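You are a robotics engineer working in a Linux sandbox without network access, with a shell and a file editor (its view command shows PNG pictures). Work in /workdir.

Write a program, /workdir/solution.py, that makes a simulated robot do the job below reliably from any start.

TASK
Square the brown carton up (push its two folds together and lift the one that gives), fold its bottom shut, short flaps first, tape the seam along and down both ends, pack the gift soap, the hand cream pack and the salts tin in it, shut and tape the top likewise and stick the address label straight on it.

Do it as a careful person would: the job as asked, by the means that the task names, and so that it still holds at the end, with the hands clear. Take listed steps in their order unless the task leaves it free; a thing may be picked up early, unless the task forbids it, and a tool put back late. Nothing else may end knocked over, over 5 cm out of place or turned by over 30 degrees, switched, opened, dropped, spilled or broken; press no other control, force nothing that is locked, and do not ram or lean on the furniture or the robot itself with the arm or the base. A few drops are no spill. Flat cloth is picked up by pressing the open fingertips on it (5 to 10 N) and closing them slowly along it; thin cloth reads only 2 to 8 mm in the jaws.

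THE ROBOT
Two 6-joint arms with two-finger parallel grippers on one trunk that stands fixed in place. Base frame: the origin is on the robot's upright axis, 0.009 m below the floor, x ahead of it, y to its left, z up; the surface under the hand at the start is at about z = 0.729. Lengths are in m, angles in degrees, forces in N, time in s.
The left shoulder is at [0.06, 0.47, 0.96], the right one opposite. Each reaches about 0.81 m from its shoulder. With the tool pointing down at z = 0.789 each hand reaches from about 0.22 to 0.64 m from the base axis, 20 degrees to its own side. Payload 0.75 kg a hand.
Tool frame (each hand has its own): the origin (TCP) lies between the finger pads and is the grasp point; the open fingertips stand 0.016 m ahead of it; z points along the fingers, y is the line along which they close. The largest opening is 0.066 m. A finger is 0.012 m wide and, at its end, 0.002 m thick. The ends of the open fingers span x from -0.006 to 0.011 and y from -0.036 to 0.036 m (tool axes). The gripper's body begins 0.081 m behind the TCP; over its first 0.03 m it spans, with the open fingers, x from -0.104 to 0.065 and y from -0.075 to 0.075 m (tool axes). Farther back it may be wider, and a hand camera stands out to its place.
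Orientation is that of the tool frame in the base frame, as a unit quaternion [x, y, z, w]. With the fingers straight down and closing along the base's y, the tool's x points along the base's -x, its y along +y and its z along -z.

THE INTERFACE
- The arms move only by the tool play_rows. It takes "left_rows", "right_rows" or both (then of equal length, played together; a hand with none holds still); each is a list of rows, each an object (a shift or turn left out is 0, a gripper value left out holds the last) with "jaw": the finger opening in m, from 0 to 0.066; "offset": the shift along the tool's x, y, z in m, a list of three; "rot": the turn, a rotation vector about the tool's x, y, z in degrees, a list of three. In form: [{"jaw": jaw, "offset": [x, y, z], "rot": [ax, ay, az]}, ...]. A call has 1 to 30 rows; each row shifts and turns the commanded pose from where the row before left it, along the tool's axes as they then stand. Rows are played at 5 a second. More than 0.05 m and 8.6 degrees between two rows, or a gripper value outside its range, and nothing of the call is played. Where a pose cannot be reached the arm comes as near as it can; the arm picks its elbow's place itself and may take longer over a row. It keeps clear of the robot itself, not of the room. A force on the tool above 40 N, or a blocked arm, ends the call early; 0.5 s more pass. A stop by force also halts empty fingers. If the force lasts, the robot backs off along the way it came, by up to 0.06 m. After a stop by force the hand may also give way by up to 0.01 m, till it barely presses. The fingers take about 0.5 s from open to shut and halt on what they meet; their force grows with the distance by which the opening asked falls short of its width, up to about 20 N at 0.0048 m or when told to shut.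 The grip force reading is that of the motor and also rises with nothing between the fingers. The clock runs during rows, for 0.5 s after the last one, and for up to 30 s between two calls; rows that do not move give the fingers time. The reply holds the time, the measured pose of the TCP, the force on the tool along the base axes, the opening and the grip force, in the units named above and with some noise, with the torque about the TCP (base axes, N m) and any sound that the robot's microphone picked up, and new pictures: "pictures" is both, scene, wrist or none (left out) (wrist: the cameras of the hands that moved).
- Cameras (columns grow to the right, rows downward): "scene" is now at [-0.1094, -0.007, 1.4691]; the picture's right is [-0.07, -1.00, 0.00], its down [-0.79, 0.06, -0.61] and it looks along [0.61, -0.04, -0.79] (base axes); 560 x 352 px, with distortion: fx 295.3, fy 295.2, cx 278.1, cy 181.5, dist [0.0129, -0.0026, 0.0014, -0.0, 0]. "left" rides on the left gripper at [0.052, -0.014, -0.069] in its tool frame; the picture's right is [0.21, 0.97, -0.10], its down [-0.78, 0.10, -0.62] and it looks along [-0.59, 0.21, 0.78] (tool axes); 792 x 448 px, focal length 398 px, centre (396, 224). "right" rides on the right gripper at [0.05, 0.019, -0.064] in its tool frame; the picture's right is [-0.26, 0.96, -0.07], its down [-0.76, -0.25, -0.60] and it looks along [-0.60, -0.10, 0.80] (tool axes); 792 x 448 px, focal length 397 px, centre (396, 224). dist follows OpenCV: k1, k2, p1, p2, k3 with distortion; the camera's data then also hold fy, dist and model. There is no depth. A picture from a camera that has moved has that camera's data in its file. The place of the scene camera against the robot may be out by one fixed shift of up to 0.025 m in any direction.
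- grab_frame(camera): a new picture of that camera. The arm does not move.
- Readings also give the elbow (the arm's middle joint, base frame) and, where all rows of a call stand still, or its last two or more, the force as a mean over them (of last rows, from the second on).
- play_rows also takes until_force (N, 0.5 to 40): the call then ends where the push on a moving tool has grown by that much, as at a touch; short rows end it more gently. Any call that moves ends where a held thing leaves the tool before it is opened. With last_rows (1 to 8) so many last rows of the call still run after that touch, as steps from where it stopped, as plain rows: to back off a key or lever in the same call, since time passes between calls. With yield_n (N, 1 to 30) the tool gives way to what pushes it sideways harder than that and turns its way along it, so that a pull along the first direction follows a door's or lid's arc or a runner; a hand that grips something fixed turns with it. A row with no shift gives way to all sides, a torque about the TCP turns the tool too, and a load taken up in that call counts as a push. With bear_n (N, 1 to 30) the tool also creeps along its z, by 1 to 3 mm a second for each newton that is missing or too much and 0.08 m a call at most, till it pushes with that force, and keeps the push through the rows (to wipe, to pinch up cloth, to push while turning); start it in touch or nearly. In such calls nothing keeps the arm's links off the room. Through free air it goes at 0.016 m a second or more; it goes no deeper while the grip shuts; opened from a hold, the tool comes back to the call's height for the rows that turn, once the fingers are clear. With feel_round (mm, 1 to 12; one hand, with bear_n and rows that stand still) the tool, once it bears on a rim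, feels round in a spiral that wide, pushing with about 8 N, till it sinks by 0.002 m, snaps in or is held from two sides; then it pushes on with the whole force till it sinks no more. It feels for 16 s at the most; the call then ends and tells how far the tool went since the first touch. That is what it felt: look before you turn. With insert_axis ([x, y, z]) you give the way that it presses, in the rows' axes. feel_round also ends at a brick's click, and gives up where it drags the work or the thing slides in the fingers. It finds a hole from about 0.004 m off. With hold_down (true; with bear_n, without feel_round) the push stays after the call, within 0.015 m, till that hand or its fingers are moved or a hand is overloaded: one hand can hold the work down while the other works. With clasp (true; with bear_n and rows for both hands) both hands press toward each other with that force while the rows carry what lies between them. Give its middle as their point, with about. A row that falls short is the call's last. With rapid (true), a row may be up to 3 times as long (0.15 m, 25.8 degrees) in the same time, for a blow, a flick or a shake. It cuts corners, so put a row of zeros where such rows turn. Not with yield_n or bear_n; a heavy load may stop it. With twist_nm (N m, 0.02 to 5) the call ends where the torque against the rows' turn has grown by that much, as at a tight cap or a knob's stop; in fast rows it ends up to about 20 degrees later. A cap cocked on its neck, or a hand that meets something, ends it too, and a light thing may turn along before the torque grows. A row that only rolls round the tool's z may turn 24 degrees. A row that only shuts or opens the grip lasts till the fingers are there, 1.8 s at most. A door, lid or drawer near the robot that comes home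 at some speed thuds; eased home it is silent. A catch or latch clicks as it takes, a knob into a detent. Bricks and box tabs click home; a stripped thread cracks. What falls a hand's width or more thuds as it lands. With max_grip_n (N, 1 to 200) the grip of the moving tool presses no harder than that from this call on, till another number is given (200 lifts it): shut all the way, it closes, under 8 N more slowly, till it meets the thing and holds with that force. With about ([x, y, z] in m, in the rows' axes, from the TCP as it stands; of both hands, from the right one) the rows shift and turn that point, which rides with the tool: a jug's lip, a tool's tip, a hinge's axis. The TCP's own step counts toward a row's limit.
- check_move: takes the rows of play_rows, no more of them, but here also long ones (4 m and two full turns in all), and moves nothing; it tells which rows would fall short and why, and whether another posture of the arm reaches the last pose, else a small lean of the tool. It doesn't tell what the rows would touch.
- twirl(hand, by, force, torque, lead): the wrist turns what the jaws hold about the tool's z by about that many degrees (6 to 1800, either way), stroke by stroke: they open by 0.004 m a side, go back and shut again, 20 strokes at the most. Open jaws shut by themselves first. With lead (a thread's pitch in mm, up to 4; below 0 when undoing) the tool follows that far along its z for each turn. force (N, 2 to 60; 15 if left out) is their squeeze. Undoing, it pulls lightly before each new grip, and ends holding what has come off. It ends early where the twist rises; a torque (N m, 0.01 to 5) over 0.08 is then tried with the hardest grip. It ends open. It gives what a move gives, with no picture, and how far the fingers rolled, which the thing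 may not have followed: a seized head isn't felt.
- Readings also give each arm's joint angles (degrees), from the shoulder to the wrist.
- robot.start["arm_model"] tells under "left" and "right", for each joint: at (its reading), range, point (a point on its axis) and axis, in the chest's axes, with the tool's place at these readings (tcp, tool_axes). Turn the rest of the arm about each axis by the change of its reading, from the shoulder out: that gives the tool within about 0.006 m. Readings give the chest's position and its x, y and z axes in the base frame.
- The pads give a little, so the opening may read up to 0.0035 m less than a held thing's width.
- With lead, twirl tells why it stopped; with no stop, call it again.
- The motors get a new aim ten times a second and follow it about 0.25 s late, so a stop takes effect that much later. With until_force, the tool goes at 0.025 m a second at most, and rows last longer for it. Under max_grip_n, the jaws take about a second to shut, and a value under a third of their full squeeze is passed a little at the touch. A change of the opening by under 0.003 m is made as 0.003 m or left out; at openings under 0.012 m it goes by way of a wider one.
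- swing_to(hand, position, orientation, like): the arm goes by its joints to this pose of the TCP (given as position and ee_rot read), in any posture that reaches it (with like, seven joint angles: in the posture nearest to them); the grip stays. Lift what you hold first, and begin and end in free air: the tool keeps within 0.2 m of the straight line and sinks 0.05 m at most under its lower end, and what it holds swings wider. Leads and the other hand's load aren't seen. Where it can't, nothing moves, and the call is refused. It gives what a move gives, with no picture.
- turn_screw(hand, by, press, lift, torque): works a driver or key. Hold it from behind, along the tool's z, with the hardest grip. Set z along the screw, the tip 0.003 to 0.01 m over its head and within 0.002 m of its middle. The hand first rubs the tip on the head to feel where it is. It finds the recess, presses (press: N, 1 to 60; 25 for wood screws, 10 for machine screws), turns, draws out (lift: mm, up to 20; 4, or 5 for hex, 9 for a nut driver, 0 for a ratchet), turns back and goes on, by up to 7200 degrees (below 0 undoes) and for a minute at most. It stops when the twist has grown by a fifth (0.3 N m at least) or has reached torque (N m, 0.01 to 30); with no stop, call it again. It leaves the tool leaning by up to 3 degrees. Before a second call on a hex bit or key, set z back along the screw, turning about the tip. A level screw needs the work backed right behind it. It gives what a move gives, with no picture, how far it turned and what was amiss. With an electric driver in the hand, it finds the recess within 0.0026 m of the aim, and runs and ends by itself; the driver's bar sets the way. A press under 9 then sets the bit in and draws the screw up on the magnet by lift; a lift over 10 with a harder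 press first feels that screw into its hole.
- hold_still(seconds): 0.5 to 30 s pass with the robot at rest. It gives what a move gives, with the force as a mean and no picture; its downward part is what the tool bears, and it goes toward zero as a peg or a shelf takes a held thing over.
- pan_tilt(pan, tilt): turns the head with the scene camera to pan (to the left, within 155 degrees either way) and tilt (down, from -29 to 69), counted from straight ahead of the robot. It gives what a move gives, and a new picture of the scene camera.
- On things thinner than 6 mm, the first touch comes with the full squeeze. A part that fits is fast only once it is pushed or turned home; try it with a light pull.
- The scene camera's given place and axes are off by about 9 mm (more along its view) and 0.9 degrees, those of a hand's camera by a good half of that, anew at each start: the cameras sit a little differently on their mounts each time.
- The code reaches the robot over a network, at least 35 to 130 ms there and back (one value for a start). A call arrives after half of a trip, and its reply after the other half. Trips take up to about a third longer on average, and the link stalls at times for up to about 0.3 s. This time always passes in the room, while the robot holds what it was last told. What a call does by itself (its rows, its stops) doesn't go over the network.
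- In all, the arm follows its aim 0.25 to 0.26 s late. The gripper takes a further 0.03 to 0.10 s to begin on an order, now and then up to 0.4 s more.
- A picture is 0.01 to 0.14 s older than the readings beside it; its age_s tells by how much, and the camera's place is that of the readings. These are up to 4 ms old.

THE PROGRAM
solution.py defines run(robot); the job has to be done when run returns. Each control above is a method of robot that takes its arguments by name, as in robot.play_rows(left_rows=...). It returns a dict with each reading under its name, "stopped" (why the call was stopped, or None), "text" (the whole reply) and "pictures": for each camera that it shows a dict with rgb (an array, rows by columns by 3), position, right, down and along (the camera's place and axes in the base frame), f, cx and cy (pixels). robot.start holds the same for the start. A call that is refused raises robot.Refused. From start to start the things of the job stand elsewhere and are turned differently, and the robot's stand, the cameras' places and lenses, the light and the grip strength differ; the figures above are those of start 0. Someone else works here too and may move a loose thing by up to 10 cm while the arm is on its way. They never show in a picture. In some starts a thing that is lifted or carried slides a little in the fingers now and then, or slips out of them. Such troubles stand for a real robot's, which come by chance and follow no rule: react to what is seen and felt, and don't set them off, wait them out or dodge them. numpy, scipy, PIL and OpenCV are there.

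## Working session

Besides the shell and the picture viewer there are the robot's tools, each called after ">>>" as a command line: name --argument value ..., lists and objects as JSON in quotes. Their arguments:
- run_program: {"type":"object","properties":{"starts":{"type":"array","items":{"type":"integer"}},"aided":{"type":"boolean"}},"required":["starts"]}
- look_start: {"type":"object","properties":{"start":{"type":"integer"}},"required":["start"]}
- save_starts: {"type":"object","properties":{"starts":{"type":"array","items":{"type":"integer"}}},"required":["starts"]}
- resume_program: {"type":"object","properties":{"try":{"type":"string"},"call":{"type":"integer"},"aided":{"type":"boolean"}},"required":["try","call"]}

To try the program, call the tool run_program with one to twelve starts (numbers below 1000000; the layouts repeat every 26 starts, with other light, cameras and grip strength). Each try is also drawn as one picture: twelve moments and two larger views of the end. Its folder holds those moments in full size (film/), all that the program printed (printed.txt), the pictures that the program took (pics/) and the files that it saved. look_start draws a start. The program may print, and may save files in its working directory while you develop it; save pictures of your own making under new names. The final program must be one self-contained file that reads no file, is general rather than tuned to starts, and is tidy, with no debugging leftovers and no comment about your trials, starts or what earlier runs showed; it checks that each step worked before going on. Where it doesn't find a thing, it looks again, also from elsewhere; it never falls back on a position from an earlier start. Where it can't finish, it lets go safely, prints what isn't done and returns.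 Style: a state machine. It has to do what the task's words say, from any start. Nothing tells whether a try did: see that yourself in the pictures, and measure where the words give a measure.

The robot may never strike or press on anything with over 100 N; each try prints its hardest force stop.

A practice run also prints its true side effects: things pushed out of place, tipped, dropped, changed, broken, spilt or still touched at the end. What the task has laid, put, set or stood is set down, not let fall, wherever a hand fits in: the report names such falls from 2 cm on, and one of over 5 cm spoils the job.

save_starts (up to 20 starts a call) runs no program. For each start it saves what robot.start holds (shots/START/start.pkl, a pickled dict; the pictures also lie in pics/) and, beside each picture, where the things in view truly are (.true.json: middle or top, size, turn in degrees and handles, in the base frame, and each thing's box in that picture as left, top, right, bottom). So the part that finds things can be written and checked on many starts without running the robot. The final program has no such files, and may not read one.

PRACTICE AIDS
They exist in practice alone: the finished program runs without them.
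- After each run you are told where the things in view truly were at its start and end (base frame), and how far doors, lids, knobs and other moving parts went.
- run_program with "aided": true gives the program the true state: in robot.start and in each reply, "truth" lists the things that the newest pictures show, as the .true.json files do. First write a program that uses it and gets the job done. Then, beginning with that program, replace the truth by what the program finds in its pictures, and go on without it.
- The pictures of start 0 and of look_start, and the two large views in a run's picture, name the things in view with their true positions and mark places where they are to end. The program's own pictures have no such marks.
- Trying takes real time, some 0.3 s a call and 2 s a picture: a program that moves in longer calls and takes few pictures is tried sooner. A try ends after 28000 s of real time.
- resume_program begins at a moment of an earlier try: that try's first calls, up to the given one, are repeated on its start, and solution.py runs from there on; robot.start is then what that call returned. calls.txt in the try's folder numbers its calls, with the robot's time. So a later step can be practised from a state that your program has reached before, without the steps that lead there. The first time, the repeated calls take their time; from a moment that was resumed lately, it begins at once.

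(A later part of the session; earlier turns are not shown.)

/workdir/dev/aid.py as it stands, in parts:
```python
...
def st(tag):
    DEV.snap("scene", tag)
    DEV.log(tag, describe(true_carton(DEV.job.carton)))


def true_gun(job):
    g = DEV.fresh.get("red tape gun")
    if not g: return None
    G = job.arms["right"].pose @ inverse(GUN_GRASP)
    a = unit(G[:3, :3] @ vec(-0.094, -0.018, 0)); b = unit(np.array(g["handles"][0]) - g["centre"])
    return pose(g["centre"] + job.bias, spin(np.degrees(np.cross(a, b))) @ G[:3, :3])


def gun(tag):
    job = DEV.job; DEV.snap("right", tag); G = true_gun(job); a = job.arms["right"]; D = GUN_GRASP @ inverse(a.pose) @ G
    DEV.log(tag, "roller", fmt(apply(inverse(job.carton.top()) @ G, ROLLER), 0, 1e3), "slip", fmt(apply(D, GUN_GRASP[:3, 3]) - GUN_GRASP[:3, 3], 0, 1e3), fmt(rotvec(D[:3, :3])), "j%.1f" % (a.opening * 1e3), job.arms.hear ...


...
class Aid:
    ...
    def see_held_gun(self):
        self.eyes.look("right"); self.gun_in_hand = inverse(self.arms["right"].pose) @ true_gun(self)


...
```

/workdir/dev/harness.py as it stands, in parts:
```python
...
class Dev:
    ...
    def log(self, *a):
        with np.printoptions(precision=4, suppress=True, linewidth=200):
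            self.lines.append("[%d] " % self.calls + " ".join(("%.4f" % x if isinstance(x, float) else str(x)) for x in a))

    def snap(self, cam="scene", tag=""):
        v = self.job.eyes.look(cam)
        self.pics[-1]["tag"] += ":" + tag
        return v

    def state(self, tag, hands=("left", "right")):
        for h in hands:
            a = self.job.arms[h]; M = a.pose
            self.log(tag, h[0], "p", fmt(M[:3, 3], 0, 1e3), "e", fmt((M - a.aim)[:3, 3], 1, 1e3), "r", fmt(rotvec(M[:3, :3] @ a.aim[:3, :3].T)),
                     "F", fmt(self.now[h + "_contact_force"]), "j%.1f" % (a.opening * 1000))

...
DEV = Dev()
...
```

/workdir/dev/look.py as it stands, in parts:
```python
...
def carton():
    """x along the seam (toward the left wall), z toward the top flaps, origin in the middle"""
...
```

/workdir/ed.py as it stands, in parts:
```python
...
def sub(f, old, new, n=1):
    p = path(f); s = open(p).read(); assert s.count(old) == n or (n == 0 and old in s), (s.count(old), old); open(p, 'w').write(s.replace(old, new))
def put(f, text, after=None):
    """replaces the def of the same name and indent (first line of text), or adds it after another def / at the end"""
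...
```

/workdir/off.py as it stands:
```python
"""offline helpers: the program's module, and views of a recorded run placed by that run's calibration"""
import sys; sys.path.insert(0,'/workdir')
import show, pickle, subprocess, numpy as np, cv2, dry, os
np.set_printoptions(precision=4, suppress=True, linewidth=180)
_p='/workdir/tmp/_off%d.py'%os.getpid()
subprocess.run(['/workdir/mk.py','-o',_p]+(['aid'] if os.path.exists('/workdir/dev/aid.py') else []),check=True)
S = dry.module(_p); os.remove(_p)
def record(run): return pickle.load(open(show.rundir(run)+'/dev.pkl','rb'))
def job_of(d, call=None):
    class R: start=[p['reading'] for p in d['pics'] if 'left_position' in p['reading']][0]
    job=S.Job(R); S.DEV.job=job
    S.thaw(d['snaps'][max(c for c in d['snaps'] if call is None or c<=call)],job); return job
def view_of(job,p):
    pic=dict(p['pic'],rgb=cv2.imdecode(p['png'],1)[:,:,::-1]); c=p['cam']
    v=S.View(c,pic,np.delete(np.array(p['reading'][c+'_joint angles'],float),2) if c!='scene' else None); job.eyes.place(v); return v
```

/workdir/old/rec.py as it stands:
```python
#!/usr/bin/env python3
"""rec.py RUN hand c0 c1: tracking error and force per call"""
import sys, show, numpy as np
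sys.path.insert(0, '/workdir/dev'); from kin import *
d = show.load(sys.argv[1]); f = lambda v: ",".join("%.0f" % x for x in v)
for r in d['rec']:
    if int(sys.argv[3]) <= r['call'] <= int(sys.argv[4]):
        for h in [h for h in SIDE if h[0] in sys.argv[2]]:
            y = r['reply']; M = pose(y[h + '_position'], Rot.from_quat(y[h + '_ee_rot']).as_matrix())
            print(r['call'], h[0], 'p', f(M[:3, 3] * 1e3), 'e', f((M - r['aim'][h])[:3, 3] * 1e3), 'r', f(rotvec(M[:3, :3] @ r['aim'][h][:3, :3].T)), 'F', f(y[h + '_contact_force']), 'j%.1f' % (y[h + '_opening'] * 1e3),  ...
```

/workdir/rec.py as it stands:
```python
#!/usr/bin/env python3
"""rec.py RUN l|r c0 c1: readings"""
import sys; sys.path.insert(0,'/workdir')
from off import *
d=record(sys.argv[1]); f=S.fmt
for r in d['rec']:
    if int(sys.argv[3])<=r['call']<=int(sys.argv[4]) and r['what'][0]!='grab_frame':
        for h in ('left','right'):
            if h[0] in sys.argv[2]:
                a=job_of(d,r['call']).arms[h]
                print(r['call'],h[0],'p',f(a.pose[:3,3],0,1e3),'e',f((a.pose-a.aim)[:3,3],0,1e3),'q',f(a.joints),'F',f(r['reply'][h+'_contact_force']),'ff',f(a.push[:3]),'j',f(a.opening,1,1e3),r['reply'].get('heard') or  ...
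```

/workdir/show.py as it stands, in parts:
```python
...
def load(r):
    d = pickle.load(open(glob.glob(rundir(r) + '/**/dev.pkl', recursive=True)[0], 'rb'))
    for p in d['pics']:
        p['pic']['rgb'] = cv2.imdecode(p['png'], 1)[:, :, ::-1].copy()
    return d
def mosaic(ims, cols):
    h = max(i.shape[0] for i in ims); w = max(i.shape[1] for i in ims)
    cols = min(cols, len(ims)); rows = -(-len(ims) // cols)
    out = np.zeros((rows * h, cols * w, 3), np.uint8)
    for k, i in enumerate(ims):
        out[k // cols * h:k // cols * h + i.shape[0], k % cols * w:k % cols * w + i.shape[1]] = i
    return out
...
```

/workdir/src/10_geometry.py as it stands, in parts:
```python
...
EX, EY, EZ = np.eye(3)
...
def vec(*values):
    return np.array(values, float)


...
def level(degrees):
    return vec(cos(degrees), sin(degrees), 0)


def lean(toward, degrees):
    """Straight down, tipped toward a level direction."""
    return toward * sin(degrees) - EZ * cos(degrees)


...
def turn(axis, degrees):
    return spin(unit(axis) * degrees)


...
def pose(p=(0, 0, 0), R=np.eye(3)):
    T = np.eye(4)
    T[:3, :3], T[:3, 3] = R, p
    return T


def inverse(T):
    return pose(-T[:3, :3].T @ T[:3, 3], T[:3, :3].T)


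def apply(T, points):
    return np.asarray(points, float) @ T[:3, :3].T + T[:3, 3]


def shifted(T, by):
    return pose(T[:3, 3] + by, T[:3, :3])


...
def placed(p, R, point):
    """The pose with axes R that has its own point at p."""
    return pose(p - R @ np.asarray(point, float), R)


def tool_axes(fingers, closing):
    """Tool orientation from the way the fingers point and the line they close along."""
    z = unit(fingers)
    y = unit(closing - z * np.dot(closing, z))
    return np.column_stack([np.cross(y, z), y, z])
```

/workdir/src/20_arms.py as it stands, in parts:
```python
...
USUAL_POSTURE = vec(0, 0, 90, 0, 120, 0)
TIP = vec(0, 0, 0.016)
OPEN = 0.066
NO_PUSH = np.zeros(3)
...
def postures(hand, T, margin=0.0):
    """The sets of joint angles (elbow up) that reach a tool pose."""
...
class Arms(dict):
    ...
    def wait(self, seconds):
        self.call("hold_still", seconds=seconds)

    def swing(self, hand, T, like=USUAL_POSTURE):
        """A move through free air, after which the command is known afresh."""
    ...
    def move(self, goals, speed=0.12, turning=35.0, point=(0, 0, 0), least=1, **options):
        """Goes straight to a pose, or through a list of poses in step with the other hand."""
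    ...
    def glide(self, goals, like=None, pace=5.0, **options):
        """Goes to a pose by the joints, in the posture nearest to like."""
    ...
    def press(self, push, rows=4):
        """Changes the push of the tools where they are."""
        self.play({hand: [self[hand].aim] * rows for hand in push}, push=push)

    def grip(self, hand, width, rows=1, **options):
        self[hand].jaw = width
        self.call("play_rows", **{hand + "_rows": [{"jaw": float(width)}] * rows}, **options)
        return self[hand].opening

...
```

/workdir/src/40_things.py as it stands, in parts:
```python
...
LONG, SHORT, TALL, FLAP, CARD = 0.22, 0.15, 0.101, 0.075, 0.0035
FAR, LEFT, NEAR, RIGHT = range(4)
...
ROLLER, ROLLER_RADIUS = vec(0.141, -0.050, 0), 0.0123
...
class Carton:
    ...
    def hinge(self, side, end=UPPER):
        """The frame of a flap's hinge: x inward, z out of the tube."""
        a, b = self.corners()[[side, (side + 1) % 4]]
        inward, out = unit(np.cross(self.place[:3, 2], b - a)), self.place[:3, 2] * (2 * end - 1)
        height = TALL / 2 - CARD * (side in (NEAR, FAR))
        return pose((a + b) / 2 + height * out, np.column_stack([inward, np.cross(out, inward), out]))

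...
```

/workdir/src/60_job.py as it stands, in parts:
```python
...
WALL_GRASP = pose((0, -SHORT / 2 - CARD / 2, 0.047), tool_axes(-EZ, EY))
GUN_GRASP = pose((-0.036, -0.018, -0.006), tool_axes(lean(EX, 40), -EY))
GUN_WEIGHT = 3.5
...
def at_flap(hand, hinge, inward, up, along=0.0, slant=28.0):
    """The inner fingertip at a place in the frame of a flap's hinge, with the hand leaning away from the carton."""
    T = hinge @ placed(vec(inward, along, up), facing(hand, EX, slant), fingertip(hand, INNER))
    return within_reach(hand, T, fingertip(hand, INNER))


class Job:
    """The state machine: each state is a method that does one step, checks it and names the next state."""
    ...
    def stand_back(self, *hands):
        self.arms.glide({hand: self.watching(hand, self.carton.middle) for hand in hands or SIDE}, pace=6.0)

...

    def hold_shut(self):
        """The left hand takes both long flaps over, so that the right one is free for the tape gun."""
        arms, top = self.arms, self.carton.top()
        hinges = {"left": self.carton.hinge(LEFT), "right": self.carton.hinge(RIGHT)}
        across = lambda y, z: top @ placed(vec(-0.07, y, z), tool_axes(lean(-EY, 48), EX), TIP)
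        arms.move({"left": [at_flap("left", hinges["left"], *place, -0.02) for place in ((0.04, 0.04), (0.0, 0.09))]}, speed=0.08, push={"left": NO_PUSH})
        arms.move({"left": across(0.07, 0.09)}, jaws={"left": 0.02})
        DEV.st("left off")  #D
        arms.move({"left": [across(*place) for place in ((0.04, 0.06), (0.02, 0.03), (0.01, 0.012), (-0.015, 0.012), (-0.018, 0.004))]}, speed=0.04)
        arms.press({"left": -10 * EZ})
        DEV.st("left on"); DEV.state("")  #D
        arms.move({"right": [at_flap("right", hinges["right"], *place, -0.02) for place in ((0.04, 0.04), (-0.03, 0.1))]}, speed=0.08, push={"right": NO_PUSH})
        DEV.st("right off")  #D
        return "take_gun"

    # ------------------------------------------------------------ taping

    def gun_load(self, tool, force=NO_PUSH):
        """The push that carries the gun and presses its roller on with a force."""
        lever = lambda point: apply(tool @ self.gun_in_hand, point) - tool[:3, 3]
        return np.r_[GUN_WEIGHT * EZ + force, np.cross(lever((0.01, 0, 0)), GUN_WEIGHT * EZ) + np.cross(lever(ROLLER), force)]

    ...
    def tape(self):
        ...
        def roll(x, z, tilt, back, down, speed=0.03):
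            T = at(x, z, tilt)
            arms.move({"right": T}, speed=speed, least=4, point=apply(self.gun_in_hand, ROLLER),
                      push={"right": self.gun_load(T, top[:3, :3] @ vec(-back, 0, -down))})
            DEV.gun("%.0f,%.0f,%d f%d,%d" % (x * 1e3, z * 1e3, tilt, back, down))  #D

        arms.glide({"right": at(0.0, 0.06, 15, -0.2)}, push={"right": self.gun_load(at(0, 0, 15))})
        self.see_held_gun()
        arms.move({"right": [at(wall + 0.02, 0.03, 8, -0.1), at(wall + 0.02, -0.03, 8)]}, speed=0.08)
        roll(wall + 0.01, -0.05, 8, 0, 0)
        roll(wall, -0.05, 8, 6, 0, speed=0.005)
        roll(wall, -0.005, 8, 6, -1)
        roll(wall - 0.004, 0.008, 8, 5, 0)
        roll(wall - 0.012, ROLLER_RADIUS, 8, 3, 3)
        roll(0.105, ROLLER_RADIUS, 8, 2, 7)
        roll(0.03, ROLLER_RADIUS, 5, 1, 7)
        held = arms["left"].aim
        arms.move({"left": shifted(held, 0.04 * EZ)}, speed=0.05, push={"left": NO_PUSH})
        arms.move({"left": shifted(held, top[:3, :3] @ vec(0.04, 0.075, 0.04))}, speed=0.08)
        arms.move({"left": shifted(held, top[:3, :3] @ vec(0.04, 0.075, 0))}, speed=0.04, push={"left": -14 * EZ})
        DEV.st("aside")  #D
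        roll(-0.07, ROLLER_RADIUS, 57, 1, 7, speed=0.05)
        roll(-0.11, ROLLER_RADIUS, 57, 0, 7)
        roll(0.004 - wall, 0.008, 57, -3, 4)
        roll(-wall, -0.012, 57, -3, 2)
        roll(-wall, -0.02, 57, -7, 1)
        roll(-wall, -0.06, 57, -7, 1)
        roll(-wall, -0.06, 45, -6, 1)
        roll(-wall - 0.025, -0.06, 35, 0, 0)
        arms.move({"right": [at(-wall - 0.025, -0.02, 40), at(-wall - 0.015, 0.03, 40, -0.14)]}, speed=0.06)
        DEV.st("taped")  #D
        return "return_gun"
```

View /workdir/tmp/a.png

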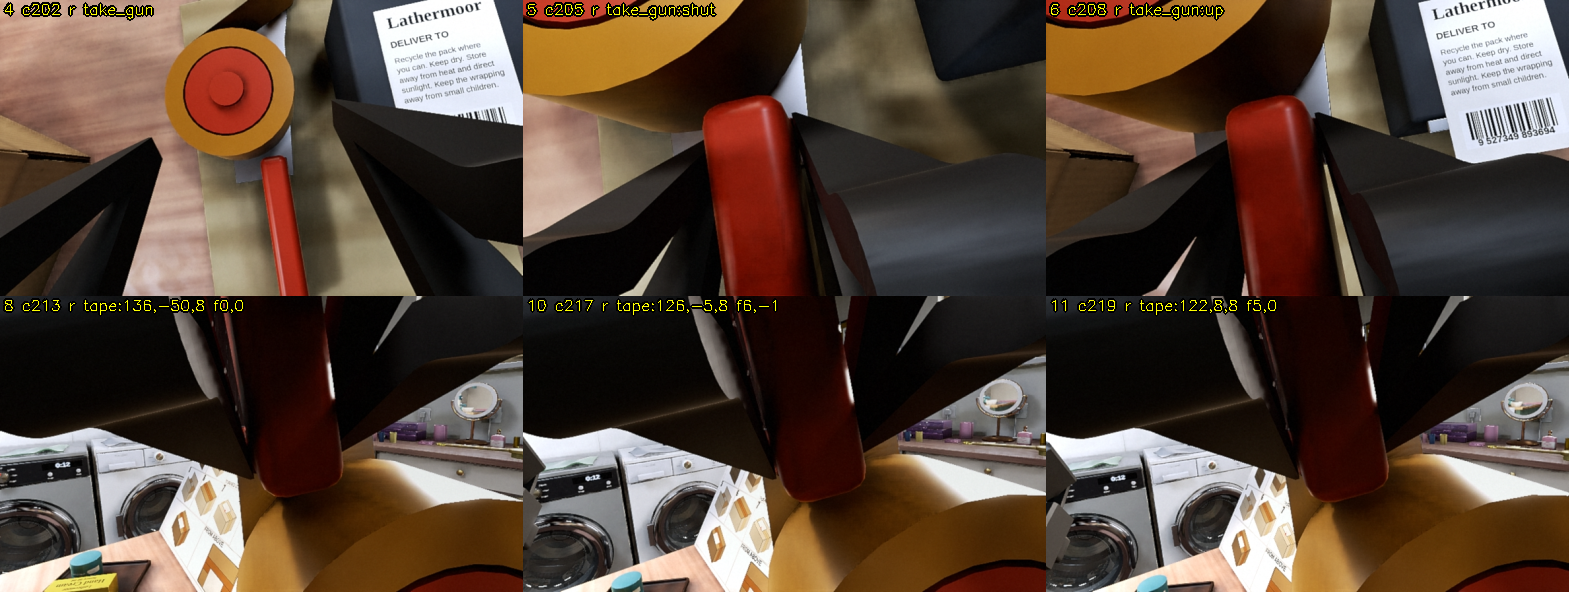

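```bash
cd /workdir && ./py - <<'E'
from ed import *
sub(60,'''        roll(wall, -0.005, 8, 6, -1)
        roll(wall - 0.004, 0.008, 8, 5, 0)
        roll(wall - 0.012, ROLLER_RADIUS, 8, 3, 3)
        roll(0.105, ROLLER_RADIUS, 8, 2, 7)
        roll(0.03, ROLLER_RADIUS, 5, 1, 7)
''','''        roll(wall, -0.005, 8, 6, -4)
        roll(wall - 0.004, 0.02, 8, 4, -3)
        roll(0.105, 0.018, 8, 3, 0)
        roll(0.1, ROLLER_RADIUS, 8, 3, 7)
        roll(0.03, ROLLER_RADIUS, 5, 3, 7)
''')
sub(60,'''        roll(-0.07, ROLLER_RADIUS, 57, 1, 7, speed=0.05)
        roll(-0.11, ROLLER_RADIUS, 57, 0, 7)
        roll(0.004 - wall, 0.008, 57, -3, 4)
        roll(-wall, -0.012, 57, -3, 2)
        roll(-wall, -0.02, 57, -7, 1)
        roll(-wall, -0.06, 57, -7, 1)
''','''        roll(-0.07, ROLLER_RADIUS, 57, 3, 7, speed=0.05)
        roll(-0.11, ROLLER_RADIUS, 57, 3, 7)
        roll(-wall - 0.004, 0.008, 57, 2, 4)
        roll(-wall, -0.01, 57, -1, 3)
        roll(-wall, -0.015, 57, -7, 3)
        roll(-wall, -0.055, 57, -7, 3)
''')
sub(60,'roll(-wall, -0.06, 45, -6, 1)','roll(-wall, -0.055, 45, -6, 2)')
sub(60,'roll(-wall - 0.025, -0.06, 35, 0, 0)','roll(-wall - 0.025, -0.055, 35, 0, 0)')
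sub('dev/aid.py','self.gun_in_hand = inverse(self.arms["right"].pose) @ true_gun(self)','pass')
E
./mk.py -r 57 tape -s return_gun --dry aid
```

```text
resume runs/057_start22 208
dry: 247 calls tape return_gun
```

>>> resume_program --try "runs/057_start22" --call 208 --aided true

```text
start 22: the program ran to its end; ended at 390 s after 39 calls; force stops 0; side effects: parcel gun is still touched; parcel back bottom is still touched; parcel front bottom is still touched; picture: runs/058_start22/film.png
truly, at the start (base frame, m): brown carton middle [0.456, 0.044, 0.714], turned -83.0 degrees; gift soap middle [0.354, 0.282, 0.734], turned -12.0 degrees; brown carton inside top [0.412, 0.039, 0.791], turned -83.0 degrees; hand cream pack middle [0.42, 0.352, 0.734], turned 159.0 degrees; salts tin middle [0.426, 0.411, 0.741], turned -12.0 degrees; address label middle [0.484, -0.452, 0.796], turned -85.0 degrees; brown carton back bottom flap middle [0.387, -0.116, 0.723], turned to 0.0 degrees (shut 90.0, open 0.0); brown carton front bottom flap middle [0.368, 0.033, 0.714], turned to 0.0 degrees (shut 90.0, open 0.0); brown carton left bottom flap middle [0.367, 0.068, 0.721], turned to 0.0 degrees (shut 90.0, open 0.0); carton leaflet middle [0.68, 0.347, 0.845], turned -87.0 degrees; order tray middle [0.41, 0.34, 0.718], turned -27.0 degrees; brown carton back wall middle [0.476, -0.104, 0.723], turned to 178.0 degrees (shut 90.0, open 0.0); brown carton left wall middle [0.452, 0.079, 0.721], turned to 2.0 degrees (shut 90.0, open 0.0); brown carton back top flap middle [0.564, -0.093, 0.723], turned to 0.0 degrees (shut 90.0, open 0.0); brown carton front top flap middle [0.544, 0.056, 0.714], turned to 0.0 degrees (shut 90.0, open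 0.0); red tape gun middle [0.465, -0.308, 0.749], turned 5.0 degrees
truly, at the end (base frame, m): brown carton middle [0.32, 0.19, 0.839], turned 172.0 degrees; gift soap middle [0.353, 0.285, 0.734], turned -12.0 degrees; brown carton inside top [0.308, 0.114, 0.884], turned 172.0 degrees; hand cream pack middle [0.42, 0.355, 0.734], turned 159.0 degrees; salts tin middle [0.426, 0.413, 0.741], turned -13.0 degrees; address label middle [0.484, -0.452, 0.796], turned -85.0 degrees; brown carton left bottom flap middle [0.378, 0.105, 0.886], turned to 90.1 degrees (shut 90.0, open 0.0); red tape gun middle [0.158, -0.076, 1.06], turned -45.0 degrees; brown carton back bottom flap middle [0.296, 0.077, 0.889], turned to 90.3 degrees (shut 90.0, open 0.0); brown carton front bottom flap middle [0.315, 0.154, 0.904], turned to 68.6 degrees (shut 90.0, open 0.0); brown carton back wall middle [0.291, 0.039, 0.839], turned to 92.6 degrees (shut 90.0, open 0.0); brown carton left top flap middle [0.416, 0.098, 0.754], turned to -0.0 degrees (shut 90.0, open 0.0); brown carton right bottom flap middle [0.232, 0.124, 0.885], turned to 90.5 degrees (shut 90.0, open 0.0); brown carton back top flap middle [0.291, 0.041, 0.75], turned to 2.7 degrees (shut 90.0, open 0.0); brown carton right wall middle [0.195, 0.131, 0.839], turned to 87.4 degrees (shut 90.0, open 0.0); brown carton right top flap middle [0.195, 0.131, 0.754], turned to 0.0 degrees (shut 90.0, open 0.0)
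truly, parts that move: brown carton back bottom flap turns from 90 (shut) to 0 (open) degrees: 0 at the start, 0 to 90.4 on the way, 90.3 at the end; brown carton front bottom flap turns from 90 (shut) to 0 (open) degrees: 0 at the start, 0 to 87.3 on the way, 68.6 at the end; brown carton left bottom flap turns from 90 (shut) to 0 (open) degrees: 0 at the start, 0 to 90.5 on the way, 90.1 at the end; brown carton back wall turns from 90 (shut) to 0 (open) degrees: 178 at the start, 88.9 to 178 on the way, 92.6 at the end; brown carton left wall turns from 90 (shut) to 0 (open) degrees: 2 at the start, 2 to 87.8 on the way, 87.8 at the end; brown carton back top flap turns from 90 (shut) to 0 (open) degrees: 0 at the start, -1.3 to 2.7 on the way, 2.7 at the end; brown carton front top flap turns from 90 (shut) to 0 (open) degrees: 0 at the start, 0 to 0 on the way, 0 at the end; brown carton right bottom flap turns from 90 (shut) to 0 (open) degrees: 90.5 at the start, 90.5 to 90.5 on the way, 90.5 at the end
```

```bash
cd /workdir && ./lg l 160
```

```text
208 == tape t=338
213 136,-50,8 f0,0 roller 136,12,-52 slip 2,-1,1 -1,4,-0 j21.6 
215 126,-50,8 f6,0 roller 127,14,-59 slip 2,-2,1 -1,4,2 j22.0 
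217 126,-5,8 f6,-4 roller 124,21,-9 slip 3,-1,1 -1,5,3 j22.4 rip
219 122,20,8 f4,-3 roller 121,21,15 slip 2,-1,1 -1,5,4 j22.4 
221 105,18,8 f3,0 roller 120,16,10 slip 2,-1,1 -1,5,3 j22.4 
223 100,12,8 f3,7 roller 119,13,6 slip 2,-2,1 -1,6,3 j22.4 
225 30,12,5 f3,7 roller 102,5,7 slip 2,-0,1 -1,5,10 j25.2 
228 heard snap
229 aside 308,118,839 y-8 t0 a91 FLNR 90,68,90,90
231 -70,12,57 f3,7 roller -62,5,5 slip 5,2,4 -1,4,4 j22.4 snap
233 -110,12,57 f3,7 roller -103,-3,4 slip 5,2,3 -0,1,3 j22.8 
235 -130,8,57 f2,4 roller -118,-7,6 slip 5,3,3 0,-0,3 j22.4 
237 -126,-10,57 f-1,3 roller -120,-6,6 slip 4,2,3 0,-2,2 j22.4 
239 -126,-15,57 f-7,3 roller -101,-3,7 slip 5,2,3 0,-1,2 j22.0 
241 -126,-55,57 f-7,3 roller -95,-5,7 slip 3,1,4 1,-4,7 j24.0 
243 -126,-55,45 f-6,2 roller -92,-4,7 slip 3,1,2 1,-5,9 j24.0 
245 -151,-55,35 f0,0 roller -90,-1,8 slip 2,2,2 1,-5,11 j24.8 
247 taped 305,114,839 y-8 t0 a93 FLNR 90,69,90,90
247 == return_gun t=390
```

```bash
cd /workdir && ./py - <<'E'
from ed import *
sub(60,'tool_axes(lean(EX, 40), -EY))','tool_axes(lean(EX, 44), -EY))')
put(60,'''
def on_top(top, x, y, z, way, slant):
    """Both fingertips over a place on the carton's top, the fingers slanting the given way."""
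    return top @ placed(vec(x, y, z), tool_axes(lean(level(way), slant), level(way + 90)), TIP + 0.006 * EX)
''','at_flap')
put(60,'''
    def hold_shut(self):
        """The left hand takes both long flaps over, so that the right one is free for the tape gun."""
        arms, top = self.arms, self.carton.top()
        hinges = {"left": self.carton.hinge(LEFT), "right": self.carton.hinge(RIGHT)}
        astride = lambda y, z: on_top(top, -0.07, y, z, -45, 40)
        arms.move({"left": [at_flap("left", hinges["left"], *place, -0.02) for place in ((0.04, 0.04), (0.01, 0.08))]}, speed=0.08, push={"left": NO_PUSH})
        arms.move({"left": astride(0.035, 0.07)}, jaws={"left": 0.05})
        DEV.st("left off")  #D
        arms.move({"left": [astride(*place) for place in ((0.02, 0.04), (0.008, 0.02), (0, 0))]}, speed=0.04)
        arms.press({"left": -10 * EZ})
        DEV.st("left on"); DEV.state("")  #D
        arms.move({"right": [at_flap("right", hinges["right"], *place, -0.02) for place in ((0.04, 0.04), (-0.03, 0.1))]}, speed=0.08, push={"right": NO_PUSH})
        DEV.st("right off")  #D
        return "take_gun"
''')
sub(60,'''        held = arms["left"].aim
        arms.move({"left": shifted(held, 0.04 * EZ)}, speed=0.05, push={"left": NO_PUSH})
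        arms.move({"left": shifted(held, top[:3, :3] @ vec(0.04, 0.075, 0.04))}, speed=0.08)
        arms.move({"left": shifted(held, top[:3, :3] @ vec(0.04, 0.075, 0))}, speed=0.04, push={"left": -14 * EZ})
''','''        DEV.snap("left")  #D
        arms.move({"left": shifted(arms["left"].aim, 0.03 * EZ)}, speed=0.05, push={"left": NO_PUSH})
        arms.move({"left": on_top(top, -0.03, 0.06, 0.03, -90, 50)}, turning=40)
        arms.move({"left": on_top(top, -0.03, 0.06, 0, -90, 50)}, speed=0.04)
        arms.press({"left": -14 * EZ})
''')
sub(60,'''        DEV.st("taped")  #D
''','''        DEV.st("taped"); DEV.snap("left")  #D
''')
E
./mk.py -r 56 hold_shut -s return_gun --dry aid
```

```text
resume runs/056_start22 191
dry: 250 calls hold_shut take_gun tape return_gun
```

>>> resume_program --try "runs/056_start22" --call 191 --aided true

```text
start 22: the program ran to its end; ended at 388 s after 59 calls; force stops 0; side effects: parcel gun is still touched; parcel front bottom is still touched; picture: runs/059_start22/film.png
truly, at the start (base frame, m): brown carton middle [0.456, 0.044, 0.714], turned -83.0 degrees; gift soap middle [0.354, 0.282, 0.734], turned -12.0 degrees; brown carton inside top [0.412, 0.039, 0.791], turned -83.0 degrees; hand cream pack middle [0.42, 0.352, 0.734], turned 159.0 degrees; salts tin middle [0.426, 0.411, 0.741], turned -12.0 degrees; address label middle [0.484, -0.452, 0.796], turned -85.0 degrees; brown carton back bottom flap middle [0.387, -0.116, 0.723], turned to 0.0 degrees (shut 90.0, open 0.0); brown carton front bottom flap middle [0.368, 0.033, 0.714], turned to 0.0 degrees (shut 90.0, open 0.0); brown carton left bottom flap middle [0.367, 0.068, 0.721], turned to 0.0 degrees (shut 90.0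, open 0.0); carton leaflet middle [0.68, 0.347, 0.845], turned -87.0 degrees; order tray middle [0.41, 0.34, 0.718], turned -27.0 degrees; brown carton back wall middle [0.476, -0.104, 0.723], turned to 178.0 degrees (shut 90.0, open 0.0); brown carton left wall middle [0.452, 0.079, 0.721], turned to 2.0 degrees (shut 90.0, open 0.0); brown carton back top flap middle [0.564, -0.093, 0.723], turned to 0.0 degrees (shut 90.0, open 0.0); brown carton front top flap middle [0.544, 0.056, 0.714], turned to 0.0 degrees (shut 90.0, open 0.0); red tape gun middle [0.465, -0.308, 0.749], turned 5.0 degrees
truly, at the end (base frame, m): brown carton middle [0.428, 0.053, 0.839], turned 156.0 degrees; gift soap middle [0.353, 0.285, 0.734], turned -12.0 degrees; brown carton inside top [0.397, -0.017, 0.884], turned 156.0 degrees; hand cream pack middle [0.42, 0.355, 0.734], turned 159.0 degrees; salts tin middle [0.426, 0.413, 0.741], turned -13.0 degrees; address label middle [0.484, -0.452, 0.796], turned -85.0 degrees; brown carton front bottom flap middle [0.413, 0.018, 0.889], turned to 90.3 degrees (shut 90.0, open 0.0); red tape gun middle [0.161, -0.067, 1.059], turned -22.0 degrees; brown carton right bottom flap middle [0.326, 0.013, 0.885], turned to 90.5 degrees (shut 90.0, open 0.0); brown carton back bottom flap middle [0.375, -0.05, 0.889], turned to 90.3 degrees (shut 90.0, open 0.0); brown carton right wall middle [0.292, 0.03, 0.839], turned to 87.4 degrees (shut 90.0, open 0.0); brown carton back wall middle [0.36, -0.084, 0.839], turned to 92.6 degrees (shut 90.0, open 0.0); brown carton left wall middle [0.496, -0.061, 0.839], turned to 87.4 degrees (shut 90.0, open 0.0); brown carton right top flap middle [0.292, 0.03, 0.754], turned to 0.0 degrees (shut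 90.0, open 0.0); order tray middle [0.41, 0.343, 0.718], turned -27.0 degrees; carton leaflet middle [0.68, 0.347, 0.845], turned -87.0 degrees
truly, parts that move: brown carton back bottom flap turns from 90 (shut) to 0 (open) degrees: 0 at the start, 0 to 90.3 on the way, 90.3 at the end; brown carton front bottom flap turns from 90 (shut) to 0 (open) degrees: 0 at the start, 0 to 90.3 on the way, 90.3 at the end; brown carton left bottom flap turns from 90 (shut) to 0 (open) degrees: 0 at the start, 0 to 90 on the way, 90 at the end; brown carton back wall turns from 90 (shut) to 0 (open) degrees: 178 at the start, 91.9 to 178 on the way, 92.6 at the end; brown carton left wall turns from 90 (shut) to 0 (open) degrees: 2 at the start, 2 to 87.4 on the way, 87.4 at the end; brown carton back top flap turns from 90 (shut) to 0 (open) degrees: 0 at the start, 0 to 1.3 on the way, 1.1 at the end; brown carton front top flap turns from 90 (shut) to 0 (open) degrees: 0 at the start, 0 to 1.4 on the way, 1.2 at the end; brown carton right bottom flap turns from 90 (shut) to 0 (open) degrees: 90.5 at the start, 90.5 to 90.5 on the way, 90.5 at the end
```

```bash
cd /workdir && ./lg l 160
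```

```text
191 == hold_shut t=305
194 left off 394,-16,839 y-24 t0 a92 FLNR 89,50,90,84
197 left on 394,-16,839 y-24 t0 a93 FLNR 90,90,90,90
197  l p 330,20,912 e 4.8,3.6,0.3 r -0,-1,-0 F 5,-5,14 j49.6
197  r p 385,-74,894 e 0.9,1.7,-0.9 r 0,-0,-0 F 0,-2,3 j65.6
199 right off 394,-16,839 y-24 t0 a93 FLNR 90,90,90,90
199 == take_gun t=316
203  r p 431,-329,747 e 0.6,0.4,-0.4 r 0,0,-1 F -5,-3,8 j65.6
205 shut roller 332,-219,-142 slip 0,-0,1 -0,0,-0 j21.6 
208 up roller 331,-217,5 slip 2,-1,1 -0,0,0 j21.6 
208 == tape t=334
213 136,-50,8 f0,0 roller 134,0,-54 slip 1,-1,-0 0,-1,-1 j21.6 
215 126,-50,8 f6,0 roller 128,-1,-58 slip 2,-2,0 0,-0,2 j22.0 
217 126,-5,8 f6,-4 roller 128,6,-9 slip 2,-1,0 -0,0,3 j22.4 rip
219 122,20,8 f4,-3 roller 83,16,18 slip 3,-0,0 -0,1,-1 j21.6 rip
221 105,18,8 f3,0 roller 79,13,13 slip 3,-1,0 -0,1,-1 j21.6 
223 100,12,8 f3,7 roller 77,11,13 slip 3,-1,-0 -0,1,-1 j21.6 rip
224 heard rip, rip
225 30,12,5 f3,7 roller 12,7,13 slip 2,-1,0 -0,1,-1 j21.6  rip
231 aside 394,-15,839 y-24 t0 a93 FLNR 90,90,90,90
232 heard rip, rip, rip, rip
233 -70,12,57 f3,7 roller -75,1,12 slip 2,1,1 -0,1,3 j22.0  rip
235 -110,12,57 f3,7 roller -139,-1,-18 slip 1,2,1 -0,2,-1 j22.0 rip
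237 -130,8,57 f2,4 roller -148,-0,-12 slip 1,2,1 -0,1,-1 j21.6 
239 -126,-10,57 f-1,3 roller -127,3,-19 slip 1,1,2 -0,1,-2 j21.6 
241 -126,-15,57 f-7,3 roller -127,2,-28 slip 1,2,1 -0,1,-4 j22.0 rip
243 -126,-55,57 f-7,3 roller -125,-2,-65 slip 2,1,1 -0,1,-4 j22.0 rip
244 heard snap
245 -126,-55,45 f-6,2 roller -124,2,-67 slip 1,2,2 -0,1,-4 j22.4 snap
247 -151,-55,35 f0,0 roller -159,4,-66 slip 1,1,1 -0,1,-5 j22.4 
249 taped 394,-15,839 y-24 t0 a93 FLNR 90,90,90,90
250 == return_gun t=388
```

```bash
cd /workdir && ./show.py l --cam left -s 1 -c 2; python3 - <<'E'
import cv2,numpy as np
a=cv2.imread('/workdir/tmp/a.png'); f=cv2.imread('/workdir/runs/059_start22/film.png'); print(f.shape)
b=f[int(f.shape[0]*0.6):]; b=cv2.resize(b,(a.shape[1],int(b.shape[0]*a.shape[1]/b.shape[1])))
cv2.imwrite('/workdir/tmp/a.png',np.vstack([a,b]))
E
```

```text
(1000, 1280, 3)
```

View /workdir/tmp/a.png

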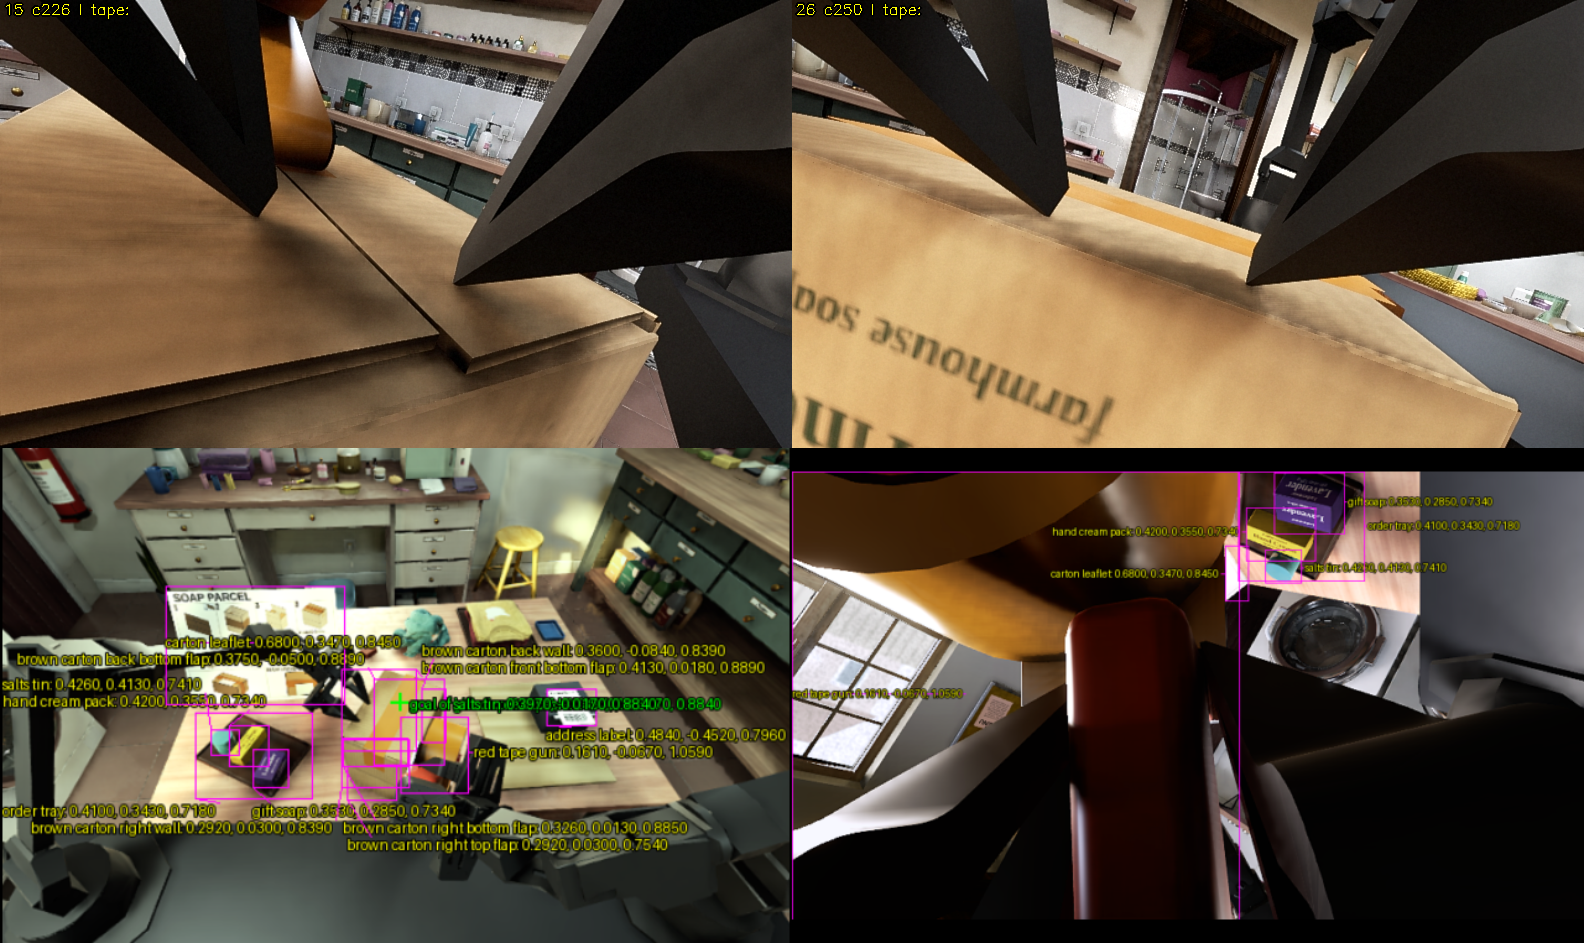

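```bash
cd /workdir && ./py - <<'E'
from ed import *
put(60,'''
    def return_gun(self):
        arms = self.arms
        arms.move({"left": shifted(arms["left"].aim, vec(0, 0.05, 0.06))}, speed=0.08, push={"left": NO_PUSH}, jaws={"left": OPEN})
        down = self.gun @ inverse(self.gun_in_hand)
        arms.move({"right": self.gun_at(0.0, 0.06, 15, -0.2)})
        arms.glide({"right": shifted(down, 0.15 * EZ)}, push={"right": self.gun_load(down)})
        arms.move({"right": shifted(down, 0.03 * EZ)}, speed=0.08)
        DEV.gun("hover")  #D
        arms.move({"right": down}, speed=0.03)
        arms.press({"right": NO_PUSH})
        arms.grip("right", 0.05, rows=2)
        arms.move({"right": shifted(down, 0.15 * EZ)}, speed=0.08, jaws={"right": OPEN})
        return "take_label" if self.packed else "turn_over"
''')
put(60,'''
    def gun_at(self, x, z, tilt, y=0.0):
        """The tool pose that has the gun's roller at a place in the frame of the carton's top, nose down and tilted ahead."""
        nose = lean(EX, tilt)
        gun = placed(vec(x, y, z), np.column_stack([nose, np.cross(-EY, nose), -EY]), ROLLER)
        return self.carton.top() @ gun @ inverse(self.gun_in_hand)
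''','gun_load')
sub(60,'''        arms, top = self.arms, self.carton.top()
        wall = LONG / 2 + CARD + ROLLER_RADIUS

        def at(x, z, tilt, y=0.0):
            nose = lean(EX, tilt)
            return top @ placed(vec(x, y, z), np.column_stack([nose, np.cross(-EY, nose), -EY]), ROLLER) @ inverse(self.gun_in_hand)
''','''        arms, top, at = self.arms, self.carton.top(), self.gun_at
        wall = LONG / 2 + CARD + ROLLER_RADIUS
''')
E
cat > dev/x.py <<'E'
def peek(self, hand, target, way, dist, dip):
    d = lean(level(way), 90 - dip); C = pose(target - dist * d, tool_axes(d, -EZ))
    best = None
    for r in range(0, 360, 15):
        T = C @ pose(R=turn(EZ, r)) @ pose(R=turn(EX, -8)) @ inverse(self.eyes.on_tool[hand])
        for q in postures(hand, T, 5):
            c = np.abs(q - USUAL_POSTURE)[3:].sum()
            if best is None or c < best[0]: best = c, T
    self.arms.swing(hand, best[1]); self.arms.wait(0.5); DEV.snap(hand, "peek")
def x(self):
    self.return_gun(); self.stand_back(); DEV.st("back"); DEV.log("back")
    top = self.carton.top()
    peek(self, "left", apply(top, (0.1, 0, -0.02)), -135, 0.2, 50)
    self.stand_back("left")
    peek(self, "right", apply(top, (-0.1, 0, -0.02)), 20, 0.2, 45)
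Job.x = x
E
./mk.py -r 59 return_gun -f x --dry aid x
```

```text
resume runs/059_start22 250
dry: 269 calls x
```

>>> resume_program --try "runs/059_start22" --call 250 --aided true

```text
start 22: the program ran to its end; ended at 429 s after 19 calls; force stops 0; side effects: none; picture: runs/060_start22/film.png
truly, at the start (base frame, m): brown carton middle [0.456, 0.044, 0.714], turned -83.0 degrees; gift soap middle [0.354, 0.282, 0.734], turned -12.0 degrees; brown carton inside top [0.412, 0.039, 0.791], turned -83.0 degrees; hand cream pack middle [0.42, 0.352, 0.734], turned 159.0 degrees; salts tin middle [0.426, 0.411, 0.741], turned -12.0 degrees; address label middle [0.484, -0.452, 0.796], turned -85.0 degrees; brown carton back bottom flap middle [0.387, -0.116, 0.723], turned to 0.0 degrees (shut 90.0, open 0.0); brown carton front bottom flap middle [0.368, 0.033, 0.714], turned to 0.0 degrees (shut 90.0, open 0.0); brown carton left bottom flap middle [0.367, 0.068, 0.721], turned to 0.0 degrees (shut 90.0, open 0.0); carton leaflet middle [0.68, 0.347, 0.845], turned -87.0 degrees; order tray middle [0.41, 0.34, 0.718], turned -27.0 degrees; brown carton back wall middle [0.476, -0.104, 0.723], turned to 178.0 degrees (shut 90.0, open 0.0); brown carton left wall middle [0.452, 0.079, 0.721], turned to 2.0 degrees (shut 90.0, open 0.0); brown carton back top flap middle [0.564, -0.093, 0.723], turned to 0.0 degrees (shut 90.0, open 0.0); brown carton front top flap middle [0.544, 0.056, 0.714], turned to 0.0 degrees (shut 90.0, open 0.0); red tape gun middle [0.465, -0.308, 0.749], turned 5.0 degrees
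truly, at the end (base frame, m): brown carton middle [0.427, 0.056, 0.839], turned 156.0 degrees; gift soap middle [0.353, 0.285, 0.734], turned -12.0 degrees; hand cream pack middle [0.42, 0.355, 0.734], turned 159.0 degrees; salts tin middle [0.426, 0.413, 0.741], turned -13.0 degrees; address label middle [0.484, -0.452, 0.796], turned -85.0 degrees; brown carton right bottom flap middle [0.331, 0.016, 0.886], turned to 90.3 degrees (shut 90.0, open 0.0); brown carton right wall middle [0.295, 0.03, 0.839], turned to 91.3 degrees (shut 90.0, open 0.0); brown carton back bottom flap middle [0.38, -0.059, 0.913], turned to 51.6 degrees (shut 90.0, open 0.0); brown carton front bottom flap middle [0.415, 0.028, 0.912], turned to 53.3 degrees (shut 90.0, open 0.0); brown carton back wall middle [0.368, -0.086, 0.839], turned to 88.7 degrees (shut 90.0, open 0.0); brown carton right top flap middle [0.295, 0.03, 0.754], turned to 0.0 degrees (shut 90.0, open 0.0); brown carton left bottom flap middle [0.465, -0.046, 0.887], turned to 88.2 degrees (shut 90.0, open 0.0); brown carton back top flap middle [0.369, -0.085, 0.75], turned to 1.1 degrees (shut 90.0, open 0.0); brown carton front top flap middle [0.427, 0.055, 0.75], turned to 1.4 degrees (shut 90.0, open 0.0); brown carton left wall middle [0.5, -0.061, 0.839], turned to 91.3 degrees (shut 90.0, open 0.0); order tray middle [0.41, 0.343, 0.718], turned -27.0 degrees
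truly, parts that move: brown carton back bottom flap turns from 90 (shut) to 0 (open) degrees: 0 at the start, 0 to 90.3 on the way, 51.6 at the end; brown carton front bottom flap turns from 90 (shut) to 0 (open) degrees: 0 at the start, 0 to 90.4 on the way, 53.3 at the end; brown carton left bottom flap turns from 90 (shut) to 0 (open) degrees: 0 at the start, 0 to 90.1 on the way, 88.2 at the end; brown carton back wall turns from 90 (shut) to 0 (open) degrees: 178 at the start, 87.6 to 178 on the way, 88.7 at the end; brown carton left wall turns from 90 (shut) to 0 (open) degrees: 2 at the start, 2 to 91.3 on the way, 91.3 at the end; brown carton back top flap turns from 90 (shut) to 0 (open) degrees: 0 at the start, 0 to 1.3 on the way, 1.1 at the end; brown carton front top flap turns from 90 (shut) to 0 (open) degrees: 0 at the start, 0 to 1.4 on the way, 1.4 at the end; brown carton right bottom flap turns from 90 (shut) to 0 (open) degrees: 90.5 at the start, 90.3 to 90.5 on the way, 90.3 at the end
```

```bash
cd /workdir && ./lg l 160; ./show.py l -t peek
```

```text
250 == x t=388
255 hover roller 340,-221,-133 slip 8,-1,1 -1,7,-1 j22.0 
261 back 398,-15,839 y-24 t0 a89 FLNR 88,53,90,52
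261 back
```

View /workdir/tmp/a.png

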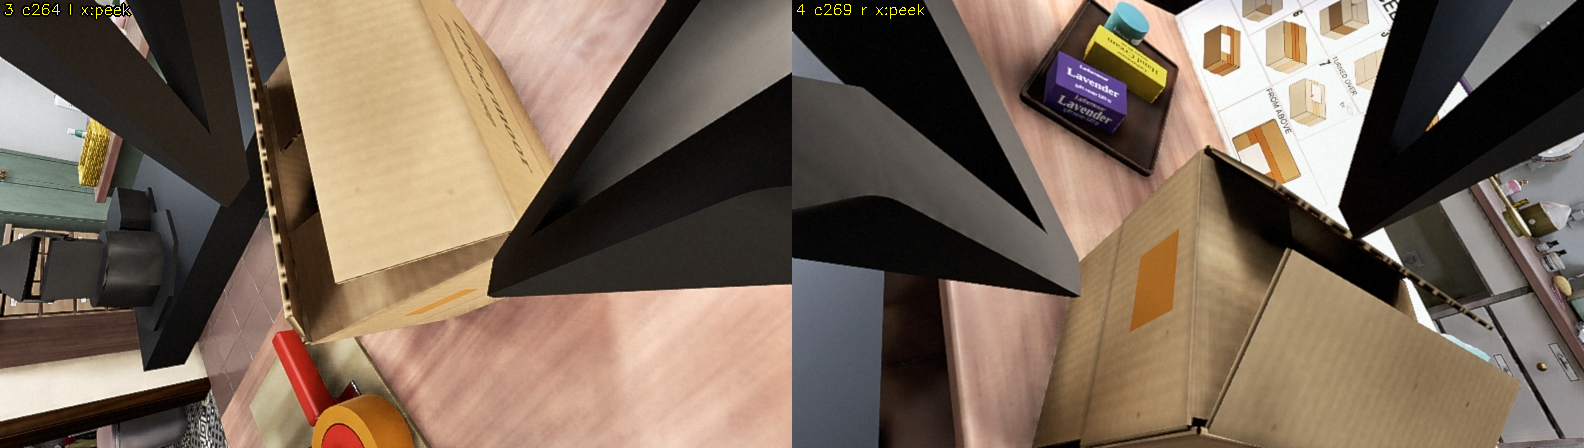

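```bash
cd /workdir && ./rec.py 60 l 251 260 | cut -c1-120; ./py - <<'E'
import show,cv2,glob,numpy as np
ims=[]
d=show.load('59'); 
for p in d['pics']:
    if p['cam']=='scene' and ('taped' in p['tag'] or 'aside' in p['tag']): ims.append(p['pic']['rgb'][:,:,::-1])
fs=sorted(glob.glob('runs/060_start22/film/*.png')); print([f[-11:] for f in fs])
ims+=[cv2.resize(cv2.imread(f),(560,352)) for f in fs[:4]]
d=show.load('45'); ims+=[p['pic']['rgb'][:,:,::-1] for p in d['pics'] if p['cam']=='scene'][1:3]
cv2.imwrite('tmp/a.png',show.mosaic([cv2.resize(i[120:250,210:340],None,fx=3,fy=3,interpolation=cv2.INTER_CUBIC) for i in ims],4))
E
```

```text
251 l p 393,112,967 e 2,3,-4 q 29,24,90,54,71,-104 F 13,-7,-4 ff 0,0,0 j 66.0  
252 l p 393,112,967 e 2,3,-4 q 29,24,90,54,71,-104 F 12,-8,-4 ff 0,0,0 j 66.0  
253 l p 393,112,967 e 2,3,-4 q 29,24,90,54,71,-104 F 12,-8,-4 ff 0,0,0 j 66.0  
254 l p 393,112,967 e 2,3,-4 q 29,24,90,54,71,-104 F 12,-7,-4 ff 0,0,0 j 66.0  
256 l p 393,112,967 e 2,3,-4 q 29,24,90,54,71,-104 F 13,-7,-4 ff 0,0,0 j 66.0  
257 l p 393,112,967 e 2,3,-4 q 29,24,90,54,71,-104 F 12,-7,-4 ff 0,0,0 j 66.0  
258 l p 393,112,967 e 2,3,-4 q 29,24,90,54,71,-104 F 11,-6,-4 ff 0,0,0 j 66.0  
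259 l p 393,112,967 e 2,3,-4 q 29,24,90,54,71,-104 F 12,-7,-4 ff 0,0,0 j 66.0  
260 l p 309,274,1035 e 1,2,-1 q 34,-13,110,8,75,-42 F 9,-6,1 ff 0,0,0 j 66.0  
['00_305s.png', '01_323s.png', '02_323s.png', '03_344s.png', '04_364s.png', '05_364s.png', '06_384s.png', '07_384s.png', '08_404s.png', '09_412s.png', '10_412s.png', '11_429s.png']
```

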